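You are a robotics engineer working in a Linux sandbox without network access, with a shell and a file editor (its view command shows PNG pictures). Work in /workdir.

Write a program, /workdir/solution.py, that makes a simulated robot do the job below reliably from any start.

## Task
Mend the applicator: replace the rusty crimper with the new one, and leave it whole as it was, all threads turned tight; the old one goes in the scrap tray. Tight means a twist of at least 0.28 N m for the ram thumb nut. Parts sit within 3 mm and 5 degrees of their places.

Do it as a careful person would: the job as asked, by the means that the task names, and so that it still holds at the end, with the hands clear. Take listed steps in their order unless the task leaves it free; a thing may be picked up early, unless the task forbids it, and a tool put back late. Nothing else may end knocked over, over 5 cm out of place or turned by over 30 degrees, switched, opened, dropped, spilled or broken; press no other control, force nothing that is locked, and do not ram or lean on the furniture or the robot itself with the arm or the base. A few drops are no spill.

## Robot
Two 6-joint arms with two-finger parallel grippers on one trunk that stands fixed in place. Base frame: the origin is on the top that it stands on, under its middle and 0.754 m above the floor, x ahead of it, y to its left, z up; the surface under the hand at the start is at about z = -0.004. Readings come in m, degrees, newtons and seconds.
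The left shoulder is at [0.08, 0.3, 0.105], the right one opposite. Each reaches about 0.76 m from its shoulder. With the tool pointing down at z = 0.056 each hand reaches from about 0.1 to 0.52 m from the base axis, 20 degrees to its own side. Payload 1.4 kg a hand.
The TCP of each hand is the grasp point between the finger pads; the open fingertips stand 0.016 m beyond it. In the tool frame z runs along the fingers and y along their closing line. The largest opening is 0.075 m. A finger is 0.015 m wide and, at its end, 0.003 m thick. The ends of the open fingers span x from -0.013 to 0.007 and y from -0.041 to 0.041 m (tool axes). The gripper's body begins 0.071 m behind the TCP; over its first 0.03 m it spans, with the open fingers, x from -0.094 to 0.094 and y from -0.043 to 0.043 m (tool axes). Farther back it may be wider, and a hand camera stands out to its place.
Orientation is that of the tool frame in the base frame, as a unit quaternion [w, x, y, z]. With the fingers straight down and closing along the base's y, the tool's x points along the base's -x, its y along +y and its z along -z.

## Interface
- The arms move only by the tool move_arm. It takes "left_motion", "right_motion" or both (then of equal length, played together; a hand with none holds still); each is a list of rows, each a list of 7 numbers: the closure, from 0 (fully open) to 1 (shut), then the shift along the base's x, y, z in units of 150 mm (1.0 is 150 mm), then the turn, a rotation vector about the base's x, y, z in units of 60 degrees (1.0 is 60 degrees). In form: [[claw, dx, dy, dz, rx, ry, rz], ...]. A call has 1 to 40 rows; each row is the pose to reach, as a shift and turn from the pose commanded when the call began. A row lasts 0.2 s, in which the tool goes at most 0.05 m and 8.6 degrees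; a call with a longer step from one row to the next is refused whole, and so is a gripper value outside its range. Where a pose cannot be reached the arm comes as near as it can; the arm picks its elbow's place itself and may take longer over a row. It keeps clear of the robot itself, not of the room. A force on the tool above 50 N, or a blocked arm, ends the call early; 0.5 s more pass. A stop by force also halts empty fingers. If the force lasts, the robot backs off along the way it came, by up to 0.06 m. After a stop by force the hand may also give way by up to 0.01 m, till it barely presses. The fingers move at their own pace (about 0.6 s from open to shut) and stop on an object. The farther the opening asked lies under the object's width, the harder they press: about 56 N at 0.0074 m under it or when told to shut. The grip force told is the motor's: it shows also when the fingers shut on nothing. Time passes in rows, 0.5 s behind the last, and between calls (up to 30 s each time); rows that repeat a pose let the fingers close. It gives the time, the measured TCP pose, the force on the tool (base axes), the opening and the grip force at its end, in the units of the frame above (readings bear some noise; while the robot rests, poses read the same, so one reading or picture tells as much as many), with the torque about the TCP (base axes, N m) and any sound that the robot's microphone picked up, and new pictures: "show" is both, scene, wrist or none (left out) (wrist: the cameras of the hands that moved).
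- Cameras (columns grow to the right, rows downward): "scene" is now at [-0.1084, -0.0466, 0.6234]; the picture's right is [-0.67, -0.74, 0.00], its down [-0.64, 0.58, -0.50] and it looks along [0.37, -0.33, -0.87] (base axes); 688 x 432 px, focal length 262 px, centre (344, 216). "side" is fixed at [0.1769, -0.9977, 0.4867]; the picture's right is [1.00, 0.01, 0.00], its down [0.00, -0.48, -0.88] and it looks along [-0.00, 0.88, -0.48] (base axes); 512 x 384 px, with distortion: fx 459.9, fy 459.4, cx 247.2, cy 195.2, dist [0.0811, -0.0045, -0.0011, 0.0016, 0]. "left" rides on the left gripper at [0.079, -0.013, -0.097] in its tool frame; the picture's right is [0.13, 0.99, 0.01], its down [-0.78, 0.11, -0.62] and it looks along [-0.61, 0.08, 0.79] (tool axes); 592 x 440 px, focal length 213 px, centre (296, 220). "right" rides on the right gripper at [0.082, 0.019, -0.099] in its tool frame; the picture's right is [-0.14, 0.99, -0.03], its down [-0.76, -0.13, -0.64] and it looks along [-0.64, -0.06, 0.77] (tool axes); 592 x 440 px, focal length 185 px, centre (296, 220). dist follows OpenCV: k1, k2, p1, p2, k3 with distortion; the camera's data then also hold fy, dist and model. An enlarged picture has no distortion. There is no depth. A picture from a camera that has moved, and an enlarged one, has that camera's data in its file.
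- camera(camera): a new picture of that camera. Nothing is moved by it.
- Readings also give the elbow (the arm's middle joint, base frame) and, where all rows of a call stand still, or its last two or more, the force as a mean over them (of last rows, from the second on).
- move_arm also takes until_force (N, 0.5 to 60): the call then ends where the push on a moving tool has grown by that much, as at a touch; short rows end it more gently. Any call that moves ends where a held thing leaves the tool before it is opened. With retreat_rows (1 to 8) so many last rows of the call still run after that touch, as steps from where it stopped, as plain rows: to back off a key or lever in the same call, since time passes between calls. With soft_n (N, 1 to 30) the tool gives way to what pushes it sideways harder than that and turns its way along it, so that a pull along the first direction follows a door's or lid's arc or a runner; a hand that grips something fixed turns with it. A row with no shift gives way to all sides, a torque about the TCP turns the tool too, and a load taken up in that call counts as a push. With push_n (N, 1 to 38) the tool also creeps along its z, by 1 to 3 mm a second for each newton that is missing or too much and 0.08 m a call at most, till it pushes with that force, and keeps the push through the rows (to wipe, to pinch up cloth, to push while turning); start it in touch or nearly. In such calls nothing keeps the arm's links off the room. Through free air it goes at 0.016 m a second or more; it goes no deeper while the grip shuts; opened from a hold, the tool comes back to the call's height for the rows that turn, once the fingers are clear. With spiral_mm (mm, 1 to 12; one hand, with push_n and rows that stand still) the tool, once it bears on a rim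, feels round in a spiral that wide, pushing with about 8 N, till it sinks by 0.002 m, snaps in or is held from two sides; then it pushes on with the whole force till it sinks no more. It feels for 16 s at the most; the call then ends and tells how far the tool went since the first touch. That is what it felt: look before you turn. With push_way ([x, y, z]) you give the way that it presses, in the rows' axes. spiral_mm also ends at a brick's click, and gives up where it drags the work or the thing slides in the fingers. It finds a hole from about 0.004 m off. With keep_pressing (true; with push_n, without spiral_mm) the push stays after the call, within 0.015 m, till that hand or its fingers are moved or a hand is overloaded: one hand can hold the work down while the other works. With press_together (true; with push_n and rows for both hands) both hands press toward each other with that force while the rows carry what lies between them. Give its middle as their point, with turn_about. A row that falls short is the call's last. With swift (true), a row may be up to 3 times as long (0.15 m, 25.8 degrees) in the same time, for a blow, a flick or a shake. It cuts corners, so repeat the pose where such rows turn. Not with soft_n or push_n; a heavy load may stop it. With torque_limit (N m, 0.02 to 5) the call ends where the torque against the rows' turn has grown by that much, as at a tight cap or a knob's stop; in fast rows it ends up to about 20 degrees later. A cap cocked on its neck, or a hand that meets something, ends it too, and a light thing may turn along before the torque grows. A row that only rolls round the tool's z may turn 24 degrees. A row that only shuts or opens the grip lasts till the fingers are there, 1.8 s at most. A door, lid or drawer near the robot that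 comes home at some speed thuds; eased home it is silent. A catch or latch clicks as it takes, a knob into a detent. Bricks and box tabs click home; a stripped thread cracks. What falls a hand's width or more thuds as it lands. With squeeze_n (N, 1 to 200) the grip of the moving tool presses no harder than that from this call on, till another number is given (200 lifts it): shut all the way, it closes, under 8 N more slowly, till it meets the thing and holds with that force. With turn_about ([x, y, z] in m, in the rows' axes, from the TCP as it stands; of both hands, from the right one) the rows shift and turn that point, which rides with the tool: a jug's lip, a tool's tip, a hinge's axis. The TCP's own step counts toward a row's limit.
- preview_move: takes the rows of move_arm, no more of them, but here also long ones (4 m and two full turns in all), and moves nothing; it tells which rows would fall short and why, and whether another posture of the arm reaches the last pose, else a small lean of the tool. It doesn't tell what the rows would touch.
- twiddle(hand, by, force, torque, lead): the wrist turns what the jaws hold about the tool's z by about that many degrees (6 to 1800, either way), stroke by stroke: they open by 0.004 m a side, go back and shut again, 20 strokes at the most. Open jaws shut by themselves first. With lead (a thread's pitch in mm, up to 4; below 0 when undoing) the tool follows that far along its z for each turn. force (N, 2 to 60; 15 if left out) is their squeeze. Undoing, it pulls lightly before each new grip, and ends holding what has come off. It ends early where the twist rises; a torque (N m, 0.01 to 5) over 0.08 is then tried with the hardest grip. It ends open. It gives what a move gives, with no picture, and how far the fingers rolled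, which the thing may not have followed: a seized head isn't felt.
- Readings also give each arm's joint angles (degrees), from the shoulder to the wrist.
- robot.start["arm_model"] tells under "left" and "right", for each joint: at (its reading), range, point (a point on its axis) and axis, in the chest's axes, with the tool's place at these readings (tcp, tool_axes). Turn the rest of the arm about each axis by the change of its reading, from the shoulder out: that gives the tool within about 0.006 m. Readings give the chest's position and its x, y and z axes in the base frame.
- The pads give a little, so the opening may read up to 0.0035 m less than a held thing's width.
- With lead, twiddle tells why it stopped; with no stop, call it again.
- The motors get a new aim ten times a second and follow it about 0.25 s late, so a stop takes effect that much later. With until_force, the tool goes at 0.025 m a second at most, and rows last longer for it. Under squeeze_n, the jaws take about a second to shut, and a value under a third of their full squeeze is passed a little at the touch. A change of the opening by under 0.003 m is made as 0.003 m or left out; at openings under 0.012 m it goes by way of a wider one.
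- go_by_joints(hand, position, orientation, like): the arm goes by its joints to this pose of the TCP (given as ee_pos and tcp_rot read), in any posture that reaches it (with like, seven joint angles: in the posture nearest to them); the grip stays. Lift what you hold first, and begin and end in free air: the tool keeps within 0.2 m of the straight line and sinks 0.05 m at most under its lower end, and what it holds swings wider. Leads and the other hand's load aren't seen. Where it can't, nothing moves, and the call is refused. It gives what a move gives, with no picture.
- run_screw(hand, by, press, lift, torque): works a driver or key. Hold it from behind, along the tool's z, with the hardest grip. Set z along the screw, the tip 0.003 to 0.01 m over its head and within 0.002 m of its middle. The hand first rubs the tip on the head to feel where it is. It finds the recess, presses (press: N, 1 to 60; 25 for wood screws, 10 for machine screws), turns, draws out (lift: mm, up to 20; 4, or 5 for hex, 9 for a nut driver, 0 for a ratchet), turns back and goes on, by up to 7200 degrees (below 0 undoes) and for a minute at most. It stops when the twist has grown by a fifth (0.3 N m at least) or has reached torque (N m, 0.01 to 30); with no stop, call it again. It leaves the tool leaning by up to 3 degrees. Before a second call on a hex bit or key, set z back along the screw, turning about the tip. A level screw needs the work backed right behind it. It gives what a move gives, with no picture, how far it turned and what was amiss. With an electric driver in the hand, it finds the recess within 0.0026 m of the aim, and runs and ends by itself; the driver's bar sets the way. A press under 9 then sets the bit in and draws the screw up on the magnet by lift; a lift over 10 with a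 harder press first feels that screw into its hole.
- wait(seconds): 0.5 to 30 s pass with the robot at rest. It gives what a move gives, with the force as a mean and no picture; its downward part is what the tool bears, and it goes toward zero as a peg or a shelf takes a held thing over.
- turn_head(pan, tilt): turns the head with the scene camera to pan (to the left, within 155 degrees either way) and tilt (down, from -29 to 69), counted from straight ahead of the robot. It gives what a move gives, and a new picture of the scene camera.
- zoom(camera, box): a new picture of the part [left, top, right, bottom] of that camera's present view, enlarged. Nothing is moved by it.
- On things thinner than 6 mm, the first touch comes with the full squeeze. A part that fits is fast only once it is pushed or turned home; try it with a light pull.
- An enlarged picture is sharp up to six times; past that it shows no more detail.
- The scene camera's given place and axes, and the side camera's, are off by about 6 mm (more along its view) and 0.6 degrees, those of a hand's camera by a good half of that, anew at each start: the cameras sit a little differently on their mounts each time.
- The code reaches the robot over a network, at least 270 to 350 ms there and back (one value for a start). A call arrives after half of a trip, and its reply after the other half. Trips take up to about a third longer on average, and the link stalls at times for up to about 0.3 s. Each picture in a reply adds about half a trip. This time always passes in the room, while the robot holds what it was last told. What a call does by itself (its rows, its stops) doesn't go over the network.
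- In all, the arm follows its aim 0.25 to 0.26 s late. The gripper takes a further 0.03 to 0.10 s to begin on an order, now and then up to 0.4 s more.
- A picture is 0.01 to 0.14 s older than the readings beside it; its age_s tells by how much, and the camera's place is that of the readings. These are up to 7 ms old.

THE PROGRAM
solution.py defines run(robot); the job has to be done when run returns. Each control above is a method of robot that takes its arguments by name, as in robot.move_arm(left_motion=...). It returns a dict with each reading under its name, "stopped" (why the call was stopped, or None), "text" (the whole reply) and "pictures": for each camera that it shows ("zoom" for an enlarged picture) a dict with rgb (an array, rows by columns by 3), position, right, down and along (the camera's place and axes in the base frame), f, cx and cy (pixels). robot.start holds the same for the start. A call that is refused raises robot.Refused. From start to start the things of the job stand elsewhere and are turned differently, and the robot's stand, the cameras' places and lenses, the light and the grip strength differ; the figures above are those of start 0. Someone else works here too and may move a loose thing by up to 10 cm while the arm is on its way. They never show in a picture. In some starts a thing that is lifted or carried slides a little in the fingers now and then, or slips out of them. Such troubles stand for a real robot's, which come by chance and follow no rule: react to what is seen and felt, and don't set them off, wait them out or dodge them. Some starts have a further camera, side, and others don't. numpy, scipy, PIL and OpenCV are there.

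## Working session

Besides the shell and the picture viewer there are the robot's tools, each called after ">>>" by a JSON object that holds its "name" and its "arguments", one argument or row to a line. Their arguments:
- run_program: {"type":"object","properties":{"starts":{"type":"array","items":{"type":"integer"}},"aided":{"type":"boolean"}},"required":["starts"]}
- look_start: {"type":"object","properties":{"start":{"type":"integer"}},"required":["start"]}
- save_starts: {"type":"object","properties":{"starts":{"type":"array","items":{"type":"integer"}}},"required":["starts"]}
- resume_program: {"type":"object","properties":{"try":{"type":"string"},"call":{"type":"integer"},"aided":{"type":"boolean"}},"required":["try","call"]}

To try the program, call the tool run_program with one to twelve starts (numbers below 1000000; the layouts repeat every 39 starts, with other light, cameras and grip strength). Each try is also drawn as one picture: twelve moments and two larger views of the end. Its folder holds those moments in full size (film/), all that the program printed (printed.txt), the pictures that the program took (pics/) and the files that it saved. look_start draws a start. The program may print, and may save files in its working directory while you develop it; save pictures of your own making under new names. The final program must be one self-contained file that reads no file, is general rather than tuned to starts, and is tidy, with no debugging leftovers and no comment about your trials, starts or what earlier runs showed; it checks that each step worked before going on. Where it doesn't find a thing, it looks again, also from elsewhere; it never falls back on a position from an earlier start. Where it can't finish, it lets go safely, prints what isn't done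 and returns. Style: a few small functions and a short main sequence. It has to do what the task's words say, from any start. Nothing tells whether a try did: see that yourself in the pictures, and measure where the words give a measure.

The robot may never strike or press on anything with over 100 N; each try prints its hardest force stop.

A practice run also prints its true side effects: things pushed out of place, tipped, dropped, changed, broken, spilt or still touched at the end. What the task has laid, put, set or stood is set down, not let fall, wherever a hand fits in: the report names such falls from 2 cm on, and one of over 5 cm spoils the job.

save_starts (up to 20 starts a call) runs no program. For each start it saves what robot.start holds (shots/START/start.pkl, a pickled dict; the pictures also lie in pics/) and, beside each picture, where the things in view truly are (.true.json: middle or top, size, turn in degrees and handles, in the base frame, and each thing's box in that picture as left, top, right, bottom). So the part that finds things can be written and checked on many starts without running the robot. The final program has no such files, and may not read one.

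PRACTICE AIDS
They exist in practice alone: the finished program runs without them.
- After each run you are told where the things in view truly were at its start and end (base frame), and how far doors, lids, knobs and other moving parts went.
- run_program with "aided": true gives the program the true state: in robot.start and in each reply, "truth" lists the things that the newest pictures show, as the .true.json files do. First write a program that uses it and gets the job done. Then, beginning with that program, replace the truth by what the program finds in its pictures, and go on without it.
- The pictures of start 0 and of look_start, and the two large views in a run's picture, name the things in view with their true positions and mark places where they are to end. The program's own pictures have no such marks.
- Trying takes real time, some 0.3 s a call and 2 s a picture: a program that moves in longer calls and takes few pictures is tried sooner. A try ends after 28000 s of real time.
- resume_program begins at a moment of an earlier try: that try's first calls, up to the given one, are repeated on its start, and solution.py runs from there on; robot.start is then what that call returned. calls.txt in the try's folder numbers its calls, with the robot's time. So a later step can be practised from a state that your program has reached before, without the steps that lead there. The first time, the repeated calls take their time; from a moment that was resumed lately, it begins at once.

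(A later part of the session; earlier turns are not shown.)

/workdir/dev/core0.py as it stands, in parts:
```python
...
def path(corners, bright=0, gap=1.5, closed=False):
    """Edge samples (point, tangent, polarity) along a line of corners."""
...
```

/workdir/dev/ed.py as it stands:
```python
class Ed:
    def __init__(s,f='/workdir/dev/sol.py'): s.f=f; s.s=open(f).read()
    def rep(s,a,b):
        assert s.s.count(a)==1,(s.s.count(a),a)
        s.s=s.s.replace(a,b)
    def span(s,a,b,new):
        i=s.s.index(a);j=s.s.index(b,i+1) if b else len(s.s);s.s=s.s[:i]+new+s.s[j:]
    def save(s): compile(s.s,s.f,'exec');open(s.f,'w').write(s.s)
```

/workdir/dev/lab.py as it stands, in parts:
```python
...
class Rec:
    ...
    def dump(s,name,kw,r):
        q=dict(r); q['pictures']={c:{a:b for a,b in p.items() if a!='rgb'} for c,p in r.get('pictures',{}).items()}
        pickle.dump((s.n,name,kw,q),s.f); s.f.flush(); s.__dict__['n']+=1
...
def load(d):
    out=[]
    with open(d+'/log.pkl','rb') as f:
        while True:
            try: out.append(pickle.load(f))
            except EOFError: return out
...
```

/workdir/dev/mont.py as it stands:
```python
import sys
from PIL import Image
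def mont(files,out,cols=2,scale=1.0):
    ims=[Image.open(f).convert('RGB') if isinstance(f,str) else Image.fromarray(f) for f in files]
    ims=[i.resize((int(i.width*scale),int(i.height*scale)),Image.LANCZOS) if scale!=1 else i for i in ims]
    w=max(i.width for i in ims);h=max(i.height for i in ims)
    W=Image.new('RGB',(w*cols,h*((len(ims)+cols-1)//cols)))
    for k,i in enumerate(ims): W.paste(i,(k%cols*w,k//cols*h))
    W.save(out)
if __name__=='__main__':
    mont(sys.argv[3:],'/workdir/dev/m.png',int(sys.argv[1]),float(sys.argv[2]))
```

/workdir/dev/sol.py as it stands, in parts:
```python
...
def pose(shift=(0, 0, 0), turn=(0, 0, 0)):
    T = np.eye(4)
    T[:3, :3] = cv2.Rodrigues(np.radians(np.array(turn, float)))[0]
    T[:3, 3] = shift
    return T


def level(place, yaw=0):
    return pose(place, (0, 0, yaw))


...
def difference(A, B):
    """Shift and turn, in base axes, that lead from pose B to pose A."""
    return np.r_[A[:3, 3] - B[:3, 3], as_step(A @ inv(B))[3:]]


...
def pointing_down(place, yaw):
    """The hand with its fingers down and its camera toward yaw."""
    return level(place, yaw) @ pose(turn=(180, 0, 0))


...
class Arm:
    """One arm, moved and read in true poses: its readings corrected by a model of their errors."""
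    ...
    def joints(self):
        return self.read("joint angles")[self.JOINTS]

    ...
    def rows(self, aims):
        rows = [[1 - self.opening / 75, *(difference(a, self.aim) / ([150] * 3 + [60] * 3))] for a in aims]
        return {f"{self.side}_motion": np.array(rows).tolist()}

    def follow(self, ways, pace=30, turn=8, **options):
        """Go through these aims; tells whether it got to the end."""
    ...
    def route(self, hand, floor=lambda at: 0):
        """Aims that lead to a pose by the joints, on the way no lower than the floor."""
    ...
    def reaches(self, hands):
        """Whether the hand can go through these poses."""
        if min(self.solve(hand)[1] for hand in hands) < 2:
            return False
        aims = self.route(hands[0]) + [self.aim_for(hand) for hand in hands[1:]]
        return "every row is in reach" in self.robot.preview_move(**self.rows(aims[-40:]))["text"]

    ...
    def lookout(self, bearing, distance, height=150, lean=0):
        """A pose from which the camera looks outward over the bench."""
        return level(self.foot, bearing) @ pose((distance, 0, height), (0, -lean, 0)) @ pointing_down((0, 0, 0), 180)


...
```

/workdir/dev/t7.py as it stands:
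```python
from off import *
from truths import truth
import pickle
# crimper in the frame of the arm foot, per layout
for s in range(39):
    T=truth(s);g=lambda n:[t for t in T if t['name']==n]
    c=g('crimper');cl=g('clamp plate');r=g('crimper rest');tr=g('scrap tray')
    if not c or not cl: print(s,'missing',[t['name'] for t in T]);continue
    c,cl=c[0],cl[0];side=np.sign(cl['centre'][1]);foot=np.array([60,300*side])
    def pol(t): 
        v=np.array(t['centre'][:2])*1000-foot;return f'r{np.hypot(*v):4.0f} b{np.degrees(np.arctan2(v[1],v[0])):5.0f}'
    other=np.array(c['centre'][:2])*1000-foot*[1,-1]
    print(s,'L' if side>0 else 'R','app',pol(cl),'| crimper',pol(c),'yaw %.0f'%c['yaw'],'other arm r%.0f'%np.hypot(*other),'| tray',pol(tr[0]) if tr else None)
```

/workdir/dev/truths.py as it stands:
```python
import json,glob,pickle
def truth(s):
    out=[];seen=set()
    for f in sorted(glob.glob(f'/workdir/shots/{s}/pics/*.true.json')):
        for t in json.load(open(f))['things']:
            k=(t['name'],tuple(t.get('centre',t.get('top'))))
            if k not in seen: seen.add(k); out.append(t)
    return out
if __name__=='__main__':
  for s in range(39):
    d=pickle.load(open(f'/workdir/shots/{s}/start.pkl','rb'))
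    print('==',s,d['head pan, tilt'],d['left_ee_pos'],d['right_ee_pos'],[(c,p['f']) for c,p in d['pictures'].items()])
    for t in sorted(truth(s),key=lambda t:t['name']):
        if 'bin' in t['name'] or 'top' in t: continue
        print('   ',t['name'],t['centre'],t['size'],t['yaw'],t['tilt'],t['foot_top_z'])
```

```bash
cd /workdir/dev && sed -i "s/np.array(t\['centre'\]\[:2\])\*1000-foot;/np.array(t.get('centre',t.get('top'))[:2])*1000-foot;/" t7.py && python t7.py; python - <<'E'
import sys; sys.path.insert(0,'/workdir/dev')
from off import *
L=load('/workdir/runs/016_start17')
a,m=pickle.load(open('/workdir/runs/016_start17/job230.pkl','rb'));arm=Arm.__new__(Arm);arm.__dict__.update(a)
for n,name,kw,r in L[250:372]:
    if name=='move_arm':
        arm.reply=r;h=inv(m['body'])@arm.hand
        print(n,len(kw['left_motion']),h[:3,3].round(0),'x',h[:3,0].round(2),'z',h[:3,2].round(2),arm.joints.round(0),r['left_force'],(r['stopped'] or '')[:50])
E
```

```text
0 R app r 195 b   -9 | crimper r 193 b  -54 yaw -58 other arm r765 | tray r 284 b   57
1 L app r 217 b  -27 | crimper r 445 b  -52 yaw 66 other arm r367 | tray r 264 b   39
2 L app r 185 b   10 | crimper r 288 b  -33 yaw 82 other arm r505 | tray r 208 b   73
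3 R app r 232 b    4 | crimper r 350 b  -36 yaw -63 other arm r854 | tray r 271 b   63
4 L app r 209 b   13 | crimper r 236 b  -50 yaw 73 other arm r445 | tray r 346 b   69
5 L app r 268 b  -33 | crimper r 258 b  -70 yaw -111 other arm r369 | tray r 301 b   24
6 R app r 212 b   -6 | crimper r 321 b  -47 yaw -97 other arm r863 | tray r 265 b   54
7 R app r 212 b   -9 | crimper r 273 b  -66 yaw 76 other arm r856 | tray r 276 b   64
8 L app r 255 b  -16 | crimper r 254 b  -49 yaw -103 other arm r441 | tray r 302 b   46
9 L app r 180 b   13 | crimper r 135 b  -52 yaw 91 other arm r501 | tray r 373 b   74
10 L app r 207 b   -1 | crimper r 345 b  -28 yaw -54 other arm r531 | tray r 252 b   54
11 L app r 162 b   23 | crimper r 302 b  -28 yaw 84 other arm r530 | tray r 377 b   62
12 R app r 246 b    2 | crimper r 308 b  -44 yaw 109 other arm r843 | tray r 283 b   72
13 L app r 203 b    1 | crimper r 258 b  -42 yaw -74 other arm r466 | tray r 370 b   36
14 L app r 212 b   -1 | crimper r 371 b  -40 yaw -113 other arm r459 | tray r 237 b   71
15 L app r 190 b   11 | crimper r 219 b  -37 yaw -69 other arm r501 | tray r 365 b   62
16 L app r 196 b    6 | crimper r 258 b  -48 yaw -77 other arm r443 | tray r 236 b   60
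17 L app r 193 b   10 | crimper r 112 b  -34 yaw -113 other arm r545 | tray r 362 b   39
18 L app r 194 b  -14 | crimper r 407 b  -45 yaw -101 other arm r425 | tray r 211 b   54
19 L app r 191 b    3 | crimper r 324 b  -17 yaw -99 other arm r593 | tray r 334 b   54
20 L app r 212 b  -12 | crimper r 287 b  -50 yaw 125 other arm r424 | tray r 262 b   56
21 L app r 176 b    1 | crimper r 247 b  -52 yaw -116 other arm r432 | tray r 210 b   66
22 R app r 220 b   -6 | crimper r 352 b  -29 yaw -78 other arm r829 | tray r 232 b   61
23 R app r 145 b   37 | crimper r 193 b  -21 yaw -60 other arm r694 | tray r 399 b   80
24 R app r 237 b  -12 | crimper r 349 b  -18 yaw -96 other arm r780 | tray r 342 b   37
25 R app r 242 b   26 | crimper r 308 b  -21 yaw -87 other arm r765 | tray r 407 b   72
26 L app r 165 b   17 | crimper r 240 b  -45 yaw -134 other arm r464 | tray r 373 b   49
27 L app r 190 b    5 | crimper r 167 b  -73 yaw -104 other arm r443 | tray r 188 b   57
28 L app r 265 b  -28 | crimper r 402 b  -61 yaw -65 other arm r315 | tray r 323 b   16
29 L app r 175 b  -27 | crimper r 164 b  -93 yaw -71 other arm r436 | tray r 191 b   75
30 L app r 176 b   16 | crimper r 324 b  -33 yaw -84 other arm r504 | tray r 362 b   74
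31 L app r 243 b  -32 | crimper r 404 b  -53 yaw -130 other arm r372 | tray r 291 b   24
32 L app r 174 b    5 | crimper r 280 b  -33 yaw 65 other arm r506 | tray r 187 b   63
33 L app r 271 b  -33 | crimper r 251 b  -75 yaw -100 other arm r364 | tray r 292 b   20
34 L app r 188 b   10 | crimper r 273 b  -56 yaw -99 other arm r403 | tray r 278 b   66
35 L app r 220 b   15 | crimper r 212 b  -31 yaw -120 other arm r524 | tray r 307 b   68
36 L app r 187 b   18 | crimper r 289 b  -37 yaw 125 other arm r487 | tray r 383 b   49
37 R app r 187 b   -9 | crimper r 191 b  -63 yaw -81 other arm r776 | tray r 275 b   77
38 L app r 191 b   12 | crimper r 145 b  -61 yaw -89 other arm r478 | tray r 396 b   54
252 21 [ 52. -76.  61.] x [ 0.9  -0.35  0.25] z [ 0.23 -0.1  -0.97] [-24. -20. 141.  70.  80.  43.] [0.7, 1.7, 1.4] 
253 2 [ 52. -76.  61.] x [ 0.9  -0.35  0.25] z [ 0.23 -0.1  -0.97] [-24. -20. 141.  70.  80.  43.] [-0.4, 0.9, 1.0] 
255 27 [169. -42. 155.] x [-0.67 -0.74  0.  ] z [ 0.   -0.01 -1.  ] [ 45.  -7. 106.  81.  89.   2.] [-0.8, 2.3, -1.2] 
256 2 [169. -42. 155.] x [-0.67 -0.74  0.  ] z [ 0.   -0.01 -1.  ] [ 45.  -7. 106.  81.  89.   2.] [-0.4, 0.5, -1.0] 
291 25 [ 51. -75.  80.] x [ 0.8  -0.32  0.51] z [ 0.48 -0.18 -0.86] [-33.  -6. 135.  77.  73.  30.] [-4.2, 4.3, 24.2] 
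292 2 [ 53. -62.  77.] x [ 0.78 -0.37  0.5 ] z [ 0.5  -0.11 -0.86] [-32.  -6. 136.  74.  69.  29.] [-0.2, 0.3, 19.8] 
294 8 [ 53. -61.  75.] x [ 0.78 -0.37  0.51] z [ 0.51 -0.09 -0.85] [-33.  -6. 136.  73.  68.  28.] [-1.5, 3.0, 35.2] 
295 11 [ 54. -61.  75.] x [ 0.77 -0.37  0.51] z [ 0.52 -0.08 -0.85] [-33.  -6. 136.  73.  68.  28.] [-5.1, 1.1, 46.9] 
296 14 [ 54. -60.  76.] x [ 0.77 -0.37  0.53] z [ 0.54 -0.08 -0.84] [-34.  -5. 136.  73.  67.  27.] [-6.6, 4.1, 45.7] 
297 19 [ 61. -61.  88.] x [ 0.74 -0.37  0.56] z [ 0.58 -0.07 -0.81] [-34.  -6. 136.  76.  64.  26.] [-2.1, -0.9, 6.4] stopped in row 2 (left hand): the force on the too
298 20 [ 67. -64.  93.] x [ 0.72 -0.37  0.59] z [ 0.61 -0.08 -0.79] [-34.  -6. 136.  78.  63.  25.] [0.6, 0.7, 1.3] stopped in row 8 (left hand): the force on the too
299 20 [ 61. -87.  42.] x [ 0.77 -0.3   0.57] z [ 0.52 -0.23 -0.82] [-33.   0. 143.  67.  72.  30.] [0.0, 0.8, 10.9] 
309 13 [ 38. -66.  38.] x [ 0.93 -0.35 -0.13] z [-0.12  0.06 -0.99] [ -9. -34. 148.  60.  96.  59.] [0.0, 1.3, 2.1] 
310 2 [ 38. -66.  38.] x [ 0.93 -0.35 -0.13] z [-0.12  0.06 -0.99] [ -9. -34. 148.  60.  96.  59.] [0.5, 0.8, 1.6] 
312 7 [ 30. -61.  27.] x [ 0.92 -0.34 -0.17] z [-0.16  0.06 -0.99] [ -9. -32. 149.  56.  98.  59.] [-1.6, 1.8, 9.8] 
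313 9 [ 30. -62.  26.] x [ 0.92 -0.36 -0.17] z [-0.16  0.07 -0.99] [ -9. -32. 150.  56.  98.  58.] [-3.3, 3.8, 24.2] 
314 14 [ 31. -62.  25.] x [ 0.92 -0.35 -0.16] z [-0.15  0.06 -0.99] [ -9. -33. 150.  56.  98.  58.] [-5.0, 4.7, 27.4] 
315 17 [ 32. -64.  25.] x [ 0.93 -0.33 -0.14] z [-0.13  0.05 -0.99] [-11. -32. 150.  57.  96.  58.] [-3.5, 9.4, 25.0] 
316 16 [ 32. -64.  25.] x [ 0.93 -0.33 -0.14] z [-0.13  0.04 -0.99] [-10. -32. 150.  57.  96.  58.] [-4.2, 12.0, 25.6] 
317 16 [ 32. -64.  25.] x [ 0.93 -0.33 -0.14] z [-0.13  0.04 -0.99] [-10. -32. 150.  57.  96.  58.] [-4.6, 11.2, 25.9] 
361 12 [ 32. -64.  25.] x [ 0.93 -0.33 -0.14] z [-0.13  0.04 -0.99] [-10. -32. 150.  57.  96.  58.] [-4.1, 10.3, 26.1] 
362 2 [ 32. -64.  25.] x [ 0.93 -0.33 -0.14] z [-0.13  0.04 -0.99] [-10. -32. 150.  57.  96.  58.] [-4.5, 10.3, 25.3] 
364 23 [ 30. -66.  26.] x [ 0.93 -0.35  0.08] z [ 0.13  0.12 -0.98] [-31. -28. 151.  55.  80.  38.] [-0.3, 1.1, 0.4] stopped in row 11 (left hand): the force on the to
365 13 [ 94. -86.  27.] x [ 0.93 -0.37 -0.09] z [-0.14 -0.11 -0.98] [ 18. -24. 147.  65.  96.  86.] [1.3, 2.4, 1.7] 
366 14 [ 98. -89.  27.] x [ 0.93 -0.37 -0.06] z [-0.11 -0.12 -0.99] [ 18. -24. 147.  65.  94.  86.] [-0.5, 1.4, 6.6] 
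367 15 [110. -96.  27.] x [ 0.93 -0.36  0.01] z [-0.05 -0.16 -0.99] [ 18. -24. 148.  65.  90.  86.] [0.1, 4.0, 5.3] 
368 14 [110. -97.  27.] x [ 0.93 -0.35  0.02] z [-0.04 -0.16 -0.99] [ 18. -24. 148.  65.  90.  86.] [0.6, 1.8, 7.1] 
369 14 [110. -97.  27.] x [ 0.93 -0.36  0.01] z [-0.05 -0.16 -0.99] [ 18. -24. 148.  65.  90.  87.] [0.7, 1.5, 3.8] 
370 2 [ 108. -101.   27.] x [ 0.93 -0.36  0.01] z [-0.06 -0.18 -0.98] [ 18. -24. 148.  66.  90.  86.] [0.3, 0.7, 3.1] 
371 2 [ 107. -105.   28.] x [ 0.93 -0.36  0.01] z [-0.06 -0.2  -0.98] [ 18. -24. 148.  67.  90.  86.] [2.0, -0.3, 5.5] 
```

```bash
cd /workdir && python - <<'E'
import sys; sys.path.insert(0,'/workdir/dev')
from off import *
L=load('/workdir/runs/016_start17')
seen=set()
for n,name,kw,r in L[230:800]:
    t=r['text']
    if name=='preview_move':
        import re
        k=re.sub(r'[-\d.]+','#',t)[:400]
        if k not in seen and len(seen)<7: seen.add(k);print(n,t[:600],'\n')
    elif name=='move_arm' and n in(252,309,312,364,365): print(n,[l for l in t.split('\n') if not l.startswith(('left_','right_','chest','head','clock'))])
E
python - <<'E'
import cv2
im=cv2.imread('/workdir/start0/pics/000_side.png');cv2.imwrite('/workdir/dev/m.png',cv2.resize(im[40:330,130:480],None,fx=3,fy=3,interpolation=cv2.INTER_CUBIC))
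E
```

```text
231 left hand would fall short: row 18, 19, 20, 21 (row 18: joint 6 at its end (1 is at the shoulder); short by 0.005 m and 139.0 degrees; another posture of the arm reaches the last pose) 

232 every row is in reach 

233 left hand would fall short: row 13 (row 13: the arm would meet the robot's body; short by 0.04 m and 0.0 degrees; no clear posture reaches the last pose from here; it does with the tool turned by [-14.0, 6.0, 0.0] degrees about the base axes) 

234 left hand would fall short: row 19, 24 (row 19: the arm would meet the robot's body; short by 0.009 m and 332.0 degrees; no clear posture reaches the last pose from here; it does with the tool turned by [6.0, 14.0, 0.0] degrees about the base axes) 

239 left hand would fall short: row 12 (row 12: the arm would meet the robot's body; short by 0.028 m and 0.0 degrees; another posture of the arm reaches the last pose) 

240 left hand would fall short: row 19, 20, 21, 22, 23, 24 (row 19: the arm would meet the robot's body; short by 0.005 m and 185.0 degrees; no clear posture reaches the last pose from here; it does with the tool turned by [6.0, 13.0, 4.0] degrees about the base axes) 

252 ["left joints allow a turn about the tool's z of: [50.0, -30.0]"]
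259 left hand would fall short: row 9, 10, 11, 12 (row 9: the arm would meet the robot's body; short by 0.006 m and 4.0 degrees; no clear posture reaches the last pose from here; it does with the tool turned by [11.0, 28.0, 0.0] degrees about the base axes) 

309 ["left joints allow a turn about the tool's z of: [50.0, -30.0]", 'stops so far: 2, the hardest at 61 N']
312 ["left joints allow a turn about the tool's z of: [40.0, -30.0]", 'stops so far: 2, the hardest at 61 N']
364 ["left joints allow a turn about the tool's z of: [20.0, -40.0]", 'stops so far: 3, the hardest at 61 N', 'stopped in row 11 (left hand): the force on the tool passed its limit at 52 N (the readings are from after the stop); the commanded pose is now the measured one']
365 ["left joints allow a turn about the tool's z of: [80.0, -10.0]", 'stops so far: 3, the hardest at 61 N']
```

View /workdir/dev/m.png

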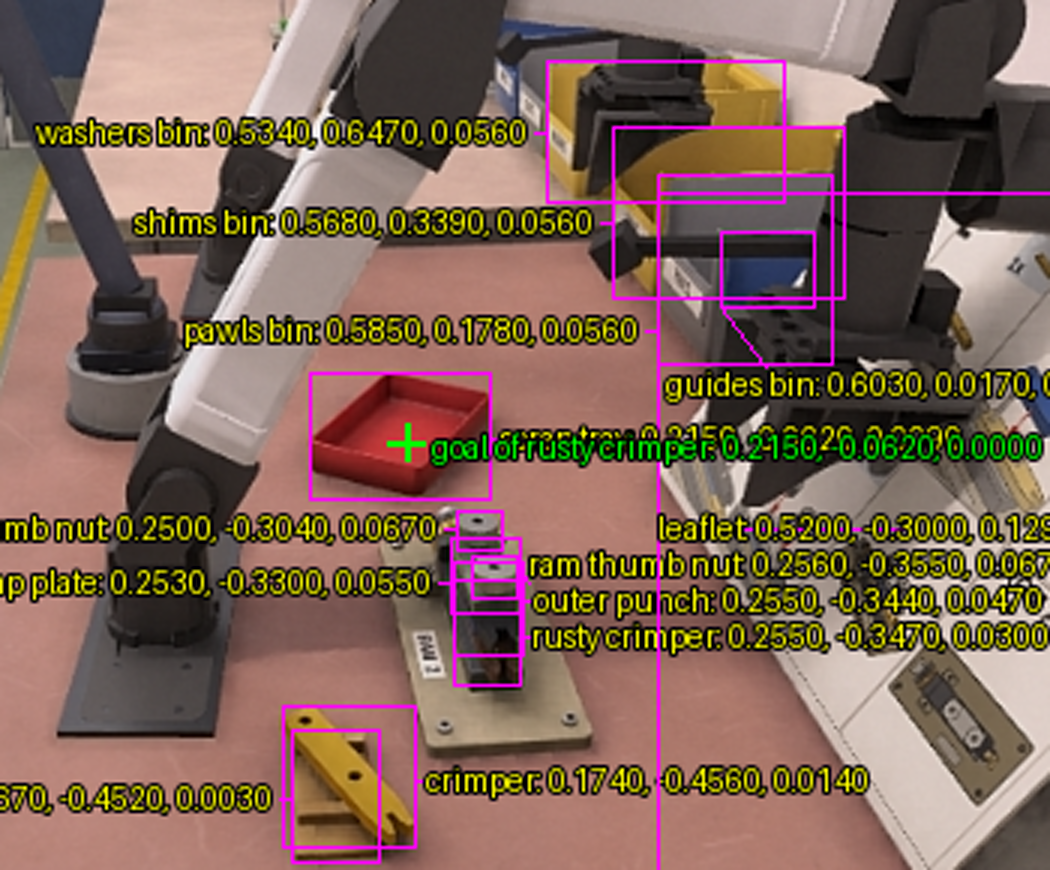

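```bash
cd /workdir/dev && cp sol.py sol_v2.py && python - <<'E'
from ed import Ed
e=Ed()
e.rep('''        rows = [[1 - self.opening / 75, *(difference(a, self.aim) / ([150] * 3 + [60] * 3))] for a in aims]
        return {f"{self.side}_motion": np.array(rows).tolist()}
''','''        rows, before = [], np.zeros(3)
        for aim in aims:
            shift, turn = np.split(difference(aim, self.aim), 2)
            before = min(turn, turn * (1 - 360 / max(norm(turn), 1e-9)), key=lambda r: norm(r - before))
            rows.append(np.r_[1 - self.opening / 75, shift / 150, before / 60].tolist())
        return {f"{self.side}_motion": rows}
''')
e.save()
E
cat > /workdir/solution.py <<'E'
import sys,re,pickle; sys.path.insert(0,'/workdir/dev')
from sol import *
def run(robot):
    arm=Arm(robot,'left');arm.SAG=arm.SAG*0
    s=int(re.search(r'start(\d+)',__import__('os').getcwd()).group(1))
    out={}
    B={1:(-100,-70,-40,-10),2:(-90,-60,-30,30),4:(-80,-50,-20,60),5:(0,90,45)}[s]
    for b in B:
        arm.follow(arm.route(arm.lookout(b,210,150)))
        for lean in (0,10,20):
          for roll in range(-105,106,15):
            def H(r,z): return level(arm.foot,b)@pose((r,0,z),(0,lean,0))@pointing_down((0,0,0),180+roll)
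            rs=np.arange(210,60,-5)
            hs=[H(210,150),H(210,25)]+[H(r,25) for r in rs]
            t=robot.preview_move(**arm.rows(hs))['text']
            m=re.search(r'row (\d+): ([^;]*)',t)
            out[b,lean,roll]=(0,'') if not m else (rs[max(int(m.group(1))-3,0)]+5,m.group(2))
    pickle.dump(out,open('map.pkl','wb'))
E
```

```text
(no output)
```

>>> {"name": "run_program", "arguments": {
  "starts": [1,2,4,5],
  "aided": true
}}

```text
start 1: the program ran to its end; ended at 76 s after 185 calls; force stops 0; side effects: none; picture: runs/017_start1/film.png
truly, at the start (base frame, m): crimper middle [0.331, -0.053, 0.012], turned 66.0 degrees; blue spacer middle [0.253, 0.201, 0.039], turned -96.0 degrees; outer punch middle [0.252, 0.187, 0.047], turned -96.0 degrees; clamp plate middle [0.253, 0.201, 0.055], turned -96.0 degrees; ram thumb nut middle [0.255, 0.227, 0.068], turned -73.0 degrees; ram thumb nut middle [0.25, 0.175, 0.067], turned -96.0 degrees; rusty crimper middle [0.251, 0.184, 0.031], turned -96.0 degrees; scrap tray top [0.266, 0.465, 0.0], turned -135.0 degrees; leaflet middle [0.54, 0.169, 0.125], turned -98.0 degrees; dowels bin middle [0.59, -0.302, 0.06], turned -95.0 degrees; scrap tray middle [0.266, 0.465, 0.011], turned -135.0 degrees; anvils bin middle [0.575, -0.463, 0.06], turned -95.0 degrees; crimper rest middle [0.33, -0.061, 0.002], turned -120.0 degrees; spacers bin middle [0.606, -0.141, 0.06], turned -96.0 degrees; guides bin middle [0.666, 0.468, 0.06], turned -96.0 degrees
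truly, at the end (base frame, m): crimper middle [0.331, -0.053, 0.012], turned 66.0 degrees; blue spacer middle [0.253, 0.201, 0.039], turned -96.0 degrees; outer punch middle [0.252, 0.187, 0.047], turned -96.0 degrees; clamp plate middle [0.253, 0.201, 0.055], turned -96.0 degrees; ram thumb nut middle [0.255, 0.227, 0.068], turned -73.0 degrees; ram thumb nut middle [0.25, 0.175, 0.067], turned -96.0 degrees; rusty crimper middle [0.251, 0.184, 0.031], turned -96.0 degrees; scrap tray top [0.266, 0.465, 0.0], turned -135.0 degrees; dowels bin middle [0.59, -0.302, 0.06], turned -95.0 degrees; leaflet middle [0.54, 0.169, 0.125], turned -98.0 degrees; scrap tray middle [0.266, 0.465, 0.011], turned -135.0 degrees; anvils bin middle [0.575, -0.463, 0.06], turned -95.0 degrees; crimper rest middle [0.33, -0.061, 0.002], turned -120.0 degrees; spacers bin middle [0.606, -0.141, 0.06], turned -96.0 degrees; guides bin middle [0.666, 0.468, 0.06], turned -96.0 degrees

start 2: the program ran to its end; ended at 75 s after 185 calls; force stops 0; side effects: none; picture: runs/017_start2/film.png
truly, at the start (base frame, m): crimper middle [0.302, 0.143, 0.01], turned 82.0 degrees; blue spacer middle [0.242, 0.331, 0.036], turned -92.0 degrees; outer punch middle [0.242, 0.317, 0.044], turned -92.0 degrees; clamp plate middle [0.242, 0.331, 0.052], turned -92.0 degrees; ram thumb nut middle [0.243, 0.356, 0.064], turned 61.0 degrees; ram thumb nut middle [0.242, 0.305, 0.065], turned 104.0 degrees; rusty crimper middle [0.242, 0.314, 0.028], turned -92.0 degrees; scrap tray top [0.119, 0.499, -0.003], turned -51.0 degrees; leaflet middle [0.521, 0.331, 0.121], turned -92.0 degrees; crimper rest middle [0.315, 0.13, -0.001], turned -108.0 degrees; anvils bin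 middle [0.607, -0.311, 0.051], turned -91.0 degrees; dowels bin middle [0.612, -0.149, 0.051], turned -91.0 degrees; scrap tray middle [0.119, 0.499, 0.007], turned -51.0 degrees; spacers bin middle [0.617, 0.013, 0.051], turned -92.0 degrees; guides bin middle [0.637, 0.624, 0.051], turned -92.0 degrees
truly, at the end (base frame, m): crimper middle [0.302, 0.143, 0.01], turned 82.0 degrees; blue spacer middle [0.242, 0.331, 0.036], turned -92.0 degrees; outer punch middle [0.242, 0.317, 0.044], turned -92.0 degrees; clamp plate middle [0.242, 0.331, 0.052], turned -92.0 degrees; ram thumb nut middle [0.243, 0.356, 0.064], turned 61.0 degrees; ram thumb nut middle [0.242, 0.305, 0.065], turned 104.0 degrees; rusty crimper middle [0.242, 0.314, 0.028], turned -92.0 degrees; scrap tray top [0.119, 0.499, -0.003], turned -51.0 degrees; scrap tray middle [0.119, 0.499, 0.007], turned -51.0 degrees; anvils bin middle [0.607, -0.311, 0.051], turned -91.0 degrees; dowels bin middle [0.612, -0.149, 0.051], turned -91.0 degrees; leaflet middle [0.521, 0.331, 0.121], turned -92.0 degrees; crimper rest middle [0.315, 0.13, -0.001], turned -108.0 degrees; spacers bin middle [0.617, 0.013, 0.051], turned -92.0 degrees

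start 4: the program ran to its end; ended at 68 s after 185 calls; force stops 0; side effects: none; picture: runs/017_start4/film.png
truly, at the start (base frame, m): crimper middle [0.211, 0.119, 0.013], turned 73.0 degrees; blue spacer middle [0.264, 0.347, 0.042], turned -91.0 degrees; outer punch middle [0.264, 0.332, 0.051], turned -91.0 degrees; clamp plate middle [0.264, 0.347, 0.059], turned -91.0 degrees; ram thumb nut middle [0.265, 0.373, 0.071], turned -91.0 degrees; ram thumb nut middle [0.264, 0.32, 0.072], turned 29.0 degrees; rusty crimper middle [0.264, 0.328, 0.034], turned -91.0 degrees; scrap tray top [0.185, 0.623, 0.001], turned -84.0 degrees; leaflet middle [0.533, 0.344, 0.139], turned -91.0 degrees; anvils bin middle [0.641, -0.287, 0.057], turned -90.0 degrees; crimper rest middle [0.201, 0.135, 0.003], turned -89.0 degrees; dowels bin middle [0.644, -0.125, 0.057], turned -90.0 degrees; spacers bin middle [0.646, 0.037, 0.057], turned -91.0 degrees; scrap tray middle [0.185, 0.623, 0.01], turned -84.0 degrees; guides bin middle [0.653, 0.649, 0.057], turned -91.0 degrees
truly, at the end (base frame, m): crimper middle [0.211, 0.119, 0.013], turned 73.0 degrees; blue spacer middle [0.264, 0.347, 0.042], turned -91.0 degrees; outer punch middle [0.264, 0.332, 0.051], turned -91.0 degrees; clamp plate middle [0.264, 0.347, 0.059], turned -91.0 degrees; ram thumb nut middle [0.265, 0.373, 0.071], turned -91.0 degrees; ram thumb nut middle [0.264, 0.32, 0.072], turned 29.0 degrees; rusty crimper middle [0.264, 0.328, 0.034], turned -91.0 degrees; scrap tray top [0.185, 0.623, 0.001], turned -84.0 degrees; scrap tray middle [0.185, 0.623, 0.01], turned -84.0 degrees; anvils bin middle [0.641, -0.287, 0.057], turned -90.0 degrees; dowels bin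 middle [0.644, -0.125, 0.057], turned -90.0 degrees; crimper rest middle [0.201, 0.135, 0.003], turned -89.0 degrees; leaflet middle [0.533, 0.344, 0.139], turned -91.0 degrees; spacers bin middle [0.646, 0.037, 0.057], turned -91.0 degrees

start 5: the program ran to its end; ended at 63 s after 139 calls; force stops 0; side effects: none; picture: runs/017_start5/film.png
truly, at the start (base frame, m): crimper middle [0.149, 0.058, 0.015], turned -111.0 degrees; blue spacer middle [0.286, 0.156, 0.038], turned -96.0 degrees; outer punch middle [0.284, 0.143, 0.045], turned -96.0 degrees; clamp plate middle [0.286, 0.156, 0.053], turned -96.0 degrees; ram thumb nut middle [0.288, 0.179, 0.063], turned -96.0 degrees; ram thumb nut middle [0.283, 0.132, 0.063], turned -96.0 degrees; rusty crimper middle [0.284, 0.14, 0.03], turned -96.0 degrees; scrap tray top [0.335, 0.423, 0.003], turned -60.0 degrees; scrap tray middle [0.335, 0.423, 0.012], turned -60.0 degrees; leaflet middle [0.566, 0.124, 0.132], turned -97.0 degrees; dowels bin middle [0.621, -0.351, 0.064], turned -95.0 degrees; spacers bin middle [0.637, -0.189, 0.064], turned -96.0 degrees; anvils bin middle [0.604, -0.512, 0.064], turned -95.0 degrees; guides bin middle [0.7, 0.419, 0.064], turned -96.0 degrees; crimper rest middle [0.15, 0.061, 0.005], turned -111.0 degrees; pawls bin middle [0.717, 0.581, 0.064], turned -96.0 degrees
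truly, at the end (base frame, m): crimper middle [0.149, 0.058, 0.015], turned -111.0 degrees; blue spacer middle [0.286, 0.156, 0.038], turned -96.0 degrees; outer punch middle [0.284, 0.143, 0.045], turned -96.0 degrees; clamp plate middle [0.286, 0.156, 0.053], turned -96.0 degrees; ram thumb nut middle [0.288, 0.179, 0.063], turned -96.0 degrees; ram thumb nut middle [0.283, 0.132, 0.063], turned -96.0 degrees; rusty crimper middle [0.284, 0.14, 0.03], turned -96.0 degrees; scrap tray top [0.335, 0.423, 0.003], turned -60.0 degrees; scrap tray middle [0.335, 0.423, 0.012], turned -60.0 degrees; dowels bin middle [0.621, -0.351, 0.064], turned -95.0 degrees; spacers bin middle [0.637, -0.189, 0.064], turned -96.0 degrees; anvils bin middle [0.604, -0.512, 0.064], turned -95.0 degrees; crimper rest middle [0.15, 0.061, 0.005], turned -111.0 degrees
```

```bash
cd /workdir && python - <<'E'
import pickle,glob,collections
M={}
for f in glob.glob('runs/017_*/map.pkl'): M.update(pickle.load(open(f,'rb')))
print(collections.Counter(v[1] for v in M.values()))
for lean in (0,10,20):
    print('lean',lean,' '.join('%4d'%r for r in range(-105,106,15)))
    for b in sorted({k[0] for k in M}):
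        print('%6d'%b,' '.join('%3d%s'%(M[b,lean,r][0],' ' if 'body' in M[b,lean,r][1] else '*') for r in range(-105,106,15)))
E
```

```text
Counter({'joint 4 at its end (1 is at the shoulder)': 374, "the arm would meet the robot's body": 298, '': 3})
lean 0 -105  -90  -75  -60  -45  -30  -15    0   15   30   45   60   75   90  105
  -100 215  215  215  215  215  215  215  215  215  215  215  215  215  160  160 
   -90 215  215  215  215  215  215  215  215  215  215  145  160  165  170  170 
   -80 175  215  215  160  150  215  215  160  135  110  130  150  160  165  165 
   -70 150  135  135  135  125  130  140  140  115   90   70   90  105  130  135 
   -60 170  160  155  155  145  155  165  160  135   95  100  120  130  150  155 
   -50 160  150  145  140  140  155  165  160  135   85  100  120  130  130  140 
   -40 120  110   95   95  100  130  135  130   95    0*  75   90  100  105  110 
   -30 135  130  130  120  120  155  165  160  135   90  100  120  130  130  135 
   -20 135  130  130  120  120  155  165  160  135   90  100  120  130  130  135 
   -10 100  100   95   90  120  135  135  115   85   70   85   95  100  105  115 
     0 135  130  130  120  120  155  165  160  135   85  100  120  130  130  135 
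    30 135  130  125  120  120  155  160  160  135  105  110  120  130  130  135 
    45 135  130  130  120  120  155  165  160  135  125  130  130  135  145  155 
    60 150  145  130  120  120  155  160  160  135  135  145  150  150  155  165 
    90 170  165  165  155  140  155  160  160  135  125  140  155  165  165  170 
lean 10 -105  -90  -75  -60  -45  -30  -15    0   15   30   45   60   75   90  105
  -100 215  215  215  215  215  215  215  215  215  215  215  215  215  215* 215*
   -90 215  215  215* 215* 215  215  215  215  215  215* 215* 215* 215* 215* 215*
   -80 215* 215* 215* 215* 215* 215  215  140  110  110  215* 215* 215* 215* 215*
   -70 215* 215* 215* 215* 120  115  120  120   95   70    0* 215* 215* 215* 215*
   -60 215* 215* 215* 215* 215* 215* 145  140  110  215* 215* 215* 215* 215* 215*
   -50 215* 215* 215* 215* 215* 215* 145  140  110  215* 215* 215* 215* 215* 215*
   -40 215* 215* 215* 215* 215* 215* 115  105   70  215* 215* 215* 215* 215* 215*
   -30 215* 215* 215* 215* 215* 215* 145  140  110  215* 215* 215* 215* 215* 215*
   -20 215* 215* 215* 215* 215* 215* 145  140  110  215* 215* 215* 215* 215* 215*
   -10 215* 215* 215* 215* 215* 215* 115   90    0* 215* 215* 215* 215* 215* 215*
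     0 215* 215* 215* 215* 215* 215* 145  140  110  215* 215* 215* 215* 215* 215*
    30 215* 215* 215* 215* 215* 215* 145  140  110  215* 215* 215* 215* 215* 215*
    45 215* 215* 215* 215* 215* 215* 145  140  110  215* 215* 215* 215* 215* 215*
    60 215* 215* 215* 215* 215* 215* 145  140  120  215* 215* 215* 215* 215* 215*
    90 215* 215* 215* 215* 215* 215* 145  140  110  215* 215* 215* 215* 215* 215*
lean 20 -105  -90  -75  -60  -45  -30  -15    0   15   30   45   60   75   90  105
  -100 215  215  215  215  215  215  215  215  215* 215* 215* 215* 215* 215* 215*
   -90 215* 215* 215* 215  215  215  215* 215* 215* 215* 215* 215* 215* 215* 215*
   -80 215* 215* 215* 215* 215* 215* 215* 215* 215* 215* 215* 215* 215* 215* 215*
   -70 215* 215* 215* 215* 215* 215* 215* 215* 215* 215* 215* 215* 215* 215* 215*
   -60 215* 215* 215* 215* 215* 215* 215* 215* 215* 215* 215* 215* 215* 215* 215*
   -50 215* 215* 215* 215* 215* 215* 215* 215* 215* 215* 215* 215* 215* 215* 215*
   -40 215* 215* 215* 215* 215* 215* 215* 215* 215* 215* 215* 215* 215* 215* 215*
   -30 215* 215* 215* 215* 215* 215* 215* 215* 215* 215* 215* 215* 215* 215* 215*
   -20 215* 215* 215* 215* 215* 215* 215* 215* 215* 215* 215* 215* 215* 215* 215*
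   -10 215* 215* 215* 215* 215* 215* 215* 215* 215* 215* 215* 215* 215* 215* 215*
     0 215* 215* 215* 215* 215* 215* 215* 215* 215* 215* 215* 215* 215* 215* 215*
    30 215* 215* 215* 215* 215* 215* 215* 215* 215* 215* 215* 215* 215* 215* 215*
    45 215* 215* 215* 215* 215* 215* 215* 215* 215* 215* 215* 215* 215* 215* 215*
    60 215* 215* 215* 215* 215* 215* 215* 215* 215* 215* 215* 215* 215* 215* 215*
    90 215* 215* 215* 215* 215* 215* 215* 215* 215* 215* 215* 215* 215* 215* 215*
```

```bash
cd /workdir && head -5 runs/017_start1/calls.txt | cut -c1-300; python - <<'E'
import sys,re; sys.path.insert(0,'/workdir/dev')
from off import *
seen=set()
for d in sorted(glob.glob('/workdir/runs/0*/log.pkl')):
  for n,name,kw,r in load(d[:-8]):
    if name=='move_arm':
      for l in r['text'].split('\n'):
        k=re.sub(r'[-\d., ]+','#',l)[:60]
        if k not in seen: seen.add(k);print(d[14:-8],n,l[:330], '|',(r['stopped'] or '')[:20])
E
```

```text
1 0.2 s camera
2 5.6 s move_arm
3 6.0 s preview_move
4 6.3 s preview_move
5 6.7 s preview_move
004_start1 2 clock: 2.5 | 
004_start1 2 left_ee_pos: [0.2561, 0.1998, 0.1496] | 
004_start1 2 left_tcp_rot: [0.002, 0.051, 0.999, -0.004] | 
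004_start1 2 left_force: [2.2, -0.2, 0.9] | 
004_start1 2 left_ft_torque: [-0.04, -0.01, -0.04] | 
004_start1 2 left_finger_gap: 0.075 | 
004_start1 2 left_grip_force: 0.0 | 
004_start1 2 left_joint angles: [23.3, -2.6, 0.0, 101.5, 80.6, 89.6, 17.4] | 
004_start1 2 left_elbow: [0.0682, 0.2969, 0.3693] | 
004_start1 2 right_ee_pos: [0.3955, -0.2952, 0.1191] | 
004_start1 2 right_tcp_rot: [-0.019, 0.001, 1.0, 0.003] | 
004_start1 2 right_force: [1.0, 0.8, 0.3] | 
004_start1 2 right_ft_torque: [0.02, -0.01, 0.02] | 
004_start1 2 right_finger_gap: 0.075 | 
004_start1 2 right_grip_force: 0.1 | 
004_start1 2 right_joint angles: [0.6, 26.3, 0.0, 73.8, 82.1, 89.6, 0.6] | 
004_start1 2 right_elbow: [0.1969, -0.2989, 0.342] | 
004_start1 2 left joints allow a turn about the tool's z of: [140.0, -100.0] | 
004_start1 2 chest position: [0.0001, -0.0001, 0.1049] | 
004_start1 2 chest axes: [[1.0, 0.0, 0.0], [0.0, 1.0, 0.0], [0.0, 0.0, 1.0]] | 
004_start1 2 head pan, tilt: [25.6, 62.8] | 
005_start0 1 right joints allow a turn about the tool's z of: [120.0, -120.0] | 
005_start0 2 left_mean force: [0.04, 0.19, 0.22] | 
005_start0 2 right_mean force: [1.61, -0.32, 0.86] | 
010_start2 40 left hand out of reach, approached as far as the arm can: row 4 (row 4: the arm would meet the robot's body; short by 0.004 m and 0.0 degrees) | 
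012_start2 93 stopped in row 23 (left hand): the torque grew by the amount asked; the commanded pose is now the measured one | stopped in row 23 (l
016_start0 375 stopped in row 4 (right hand): the torque grew by the amount asked; the commanded pose is now the measured one | stopped in row 4 (ri
016_start1 420 stopped in row 9 (left hand): the held thing left the tool; the commanded pose is now the measured one | stopped in row 9 (le
016_start17 297 stops so far: 1, the hardest at 55 N | stopped in row 2 (le
016_start17 297 stopped in row 2 (left hand): the force on the tool passed its limit at 55 N (the readings are from after the stop); the commanded pose is now the measured one | stopped in row 2 (le
```

```bash
cd /workdir && cat runs/016_start1/printed.txt | head; grep -n '!!' runs/016_start1/trace.txt | head; echo; awk '$1>=360 && $1<=500' runs/016_start1/trace.txt | cut -c1-170 | head -100; cat runs/016_start0/printed.txt | head -5; grep -n '!!' runs/016_start0/trace.txt | head
```

```text
Trying again: the thumb nut is not home.
The applicator is mended.
real 1255
212: 456   !! mount thumb nut the thumb nut is not home

 360     see_body  0.96 [0.2 0.1 0.3 0.  0.  0.2]
 364     settle  [ 0.5  0.4  1.   0.2  0.1 -0.1] F[ 0.2  0.1 -0.8] Tz0.01 gap24.2
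 365     slide  [-0.3 -0.5  0.5 -0.1 -0.   0.2] F[-0.6 -0.4  0.1] Tz-0.02 gap24.2
 366     slide  [ 0.2 -0.3  1.9 -0.1  0.1  0.2] F[ 0.9 -1.7  5. ] Tz0.04 gap24.2
 366   > screw_down thumb nut t 828.7 real 494
 368     turn  0.25 [-0.2 -0.2  2.7  0.   0.5  1.3] F[ 2.5 -1.1  1.8] Tz0.08 gap24.2
 373     turn  0.63 [0.  0.9 0.4 0.6 0.5 1.8] F[ 1.7 -0.6 -0.4] Tz0.08 gap24.4
 381     turn  0.64 [0.5 1.5 1.1 0.4 0.6 0.8] F[ 1.5 -2.6  1.8] Tz0.06 gap24.0
 386     turn  0.64 [0.2 0.8 0.5 0.4 1.  0.7] F[-0.1  0.9 -1.5] Tz0.05 gap24.4
 391     turn  0.64 [-0.6  0.2  0.3  0.4  0.8  0.9] F[ 1.   0.2 -0.2] Tz0.04 gap24.4
 396     turn  0.63 [0.2 0.3 0.3 0.9 0.5 1.9] F[1.9 0.1 0.4] Tz0.06 gap24.0
 401     turn  0.63 [0.2 1.  0.5 0.7 0.7 1.5] F[-0.8  1.2 -0.6] Tz0.08 gap24.4
 406     turn  0.63 [ 0.7  0.9 -0.2  0.9  0.7  1.5] F[-0.1  0.5 -1.5] Tz0.06 gap24.0
 412     follow  stopped in row 14 (left hand): the torque grew by the amount asked; the commanded pose is now the measured one
 412     turn  0.25 [  0.9  -0.7   0.4  -0.1   0.7 139. ] F[ 1.  -0.1 -0.3] Tz-0.07 gap24.2
 419     turn  0.11 [ 2.   1.3 -0.1 -0.   0.2  5.3] F[ 0.1 -0.3  0.9] Tz0.54 gap24.0
 420     follow  stopped in row 9 (left hand): the held thing left the tool; the commanded pose is now the measured one
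 420     turn  0.15 [ 15.7  -3.1   0.8  -5.1  -1.1 131.5] F[ 2.4 -0.2  1.7] Tz0.05 gap0.0
 426     turn  0.12 [ 1.8  0.9  0.  -0.  -0.2  4.6] F[-0.1 -0.5  0.3] Tz0.44 gap23.8
 427     follow  stopped in row 9 (left hand): the held thing left the tool; the commanded pose is now the measured one
 427     turn  0.16 [ 15.5  -3.6   1.   -5.3  -0.7 127.7] F[-1.   2.6  0.7] Tz0.01 gap0.0
 432     turn  0.12 [ 2.3  1.1 -1.  -0.1 -0.1  3.5] F[0.7 1.5 0.8] Tz0.42 gap23.8
 433     follow  stopped in row 7 (left hand): the held thing left the tool; the commanded pose is now the measured one
 433     turn  0.12 [ 16.2  -0.8   0.4  -5.6  -1.5 141.3] F[0.6 1.6 1.5] Tz0.04 gap0.0
 438     turn  0.12 [ 1.3  0.3  0.2 -0.3 -0.3  2.8] F[ 0.4 -0.3  0.6] Tz0.22 gap24.0
 439     follow  stopped in row 4 (left hand): the torque grew by the amount asked; the commanded pose is now the measured one
 439     turn  0.01 [   4.7    1.6    0.1    0.2    0.8 -179.7] F[2.2 0.1 0.4] Tz-0.11 gap23.8
 445     turn  0.12 [ 1.7  0.6  0.2 -0.7 -0.2  2.9] F[-1.9  0.2 -0.1] Tz0.25 gap24.2
 446     follow  stopped in row 5 (left hand): the torque grew by the amount asked; the commanded pose is now the measured one
 446     turn  0.02 [  4.6   1.4   0.5  -0.4   0.1 175.8] F[ 2.2 -1.5  1.5] Tz-0.05 gap23.8
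 452     turn  0.12 [ 1.3  0.1  0.5 -0.3  0.1  3. ] F[-1.4 -1.2 -0.7] Tz0.27 gap24.2
 455   see_body  0.98 [ 0.7 -0.8  0.2  0.   0.  -0.1]
 456   rise_of thumb nut -0.1 0.82 0.81 0.10 0.09
 456   !! mount thumb nut the thumb nut is not home
 456 > mount thumb nut t 1120.8 real 719
 456   > unscrew thumb nut t 1120.8 real 719
 461     settle  [-0.7 -0.7 -0.7  0.3  0.1 -0.2] F[ 0.6 -0.6 -0.6] Tz0.0 gap40.3
 462     settle  [ 0.2 -0.6 -0.1  0.2  0.1 -0.1] F[-0.3  1.3 -0.7] Tz-0.04 gap40.3
 463     close_on thumb nut gap -1.8 [ 0.   0.  20.7] yaw 180.0 tilt 0.0
 464     follow  stopped in row 17 (left hand): the held thing left the tool; the commanded pose is now the measured one
 464     turn  0.27 [ 16.2 -12.6   0.7   1.   -5.2 -91. ] F[0.7 0.  0.4] Tz0.01 gap0.0
 470     follow  stopped in row 13 (left hand): the held thing left the tool; the commanded pose is now the measured one
 470     turn  0.20 [   6.   -15.1    0.3   -0.6   -4.9 -119.7] F[-2.8 -1.7 -0.7] Tz0.0 gap0.0
 476     follow  stopped in row 11 (left hand): the held thing left the tool; the commanded pose is now the measured one
 476     turn  0.16 [   3.4  -16.1   -0.7   -0.9   -5.  -131.3] F[ 0.4 -1.8 -1.6] Tz-0.06 gap0.0
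 483     follow  stopped in row 13 (left hand): the held thing left the tool; the commanded pose is now the measured one
 483     turn  0.20 [   7.8  -13.9    1.1    0.3   -4.5 -118.1] F[-1.9  0.9 -1.3] Tz-0.06 gap0.0
 488     follow  stopped in row 13 (left hand): the held thing left the tool; the commanded pose is now the measured one
 488     turn  0.20 [   9.3  -17.5    0.5   -0.1   -6.  -116.7] F[0. 0. 0.] Tz-0.03 gap0.0
 494     follow  stopped in row 14 (left hand): the held thing left the tool; the commanded pose is now the measured one
 494     turn  0.21 [   9.3  -17.7   -0.    -0.1   -6.3 -115.5] F[-0.5  0.2 -0.8] Tz0.0 gap0.0
Trying again: the thumb nut is not home.
Trying again: the thumb nut is not home.
The applicator is mended.
real 1543
190: 385   !! mount thumb nut the thumb nut is not home
235: 508   !! mount thumb nut the thumb nut is not home
```

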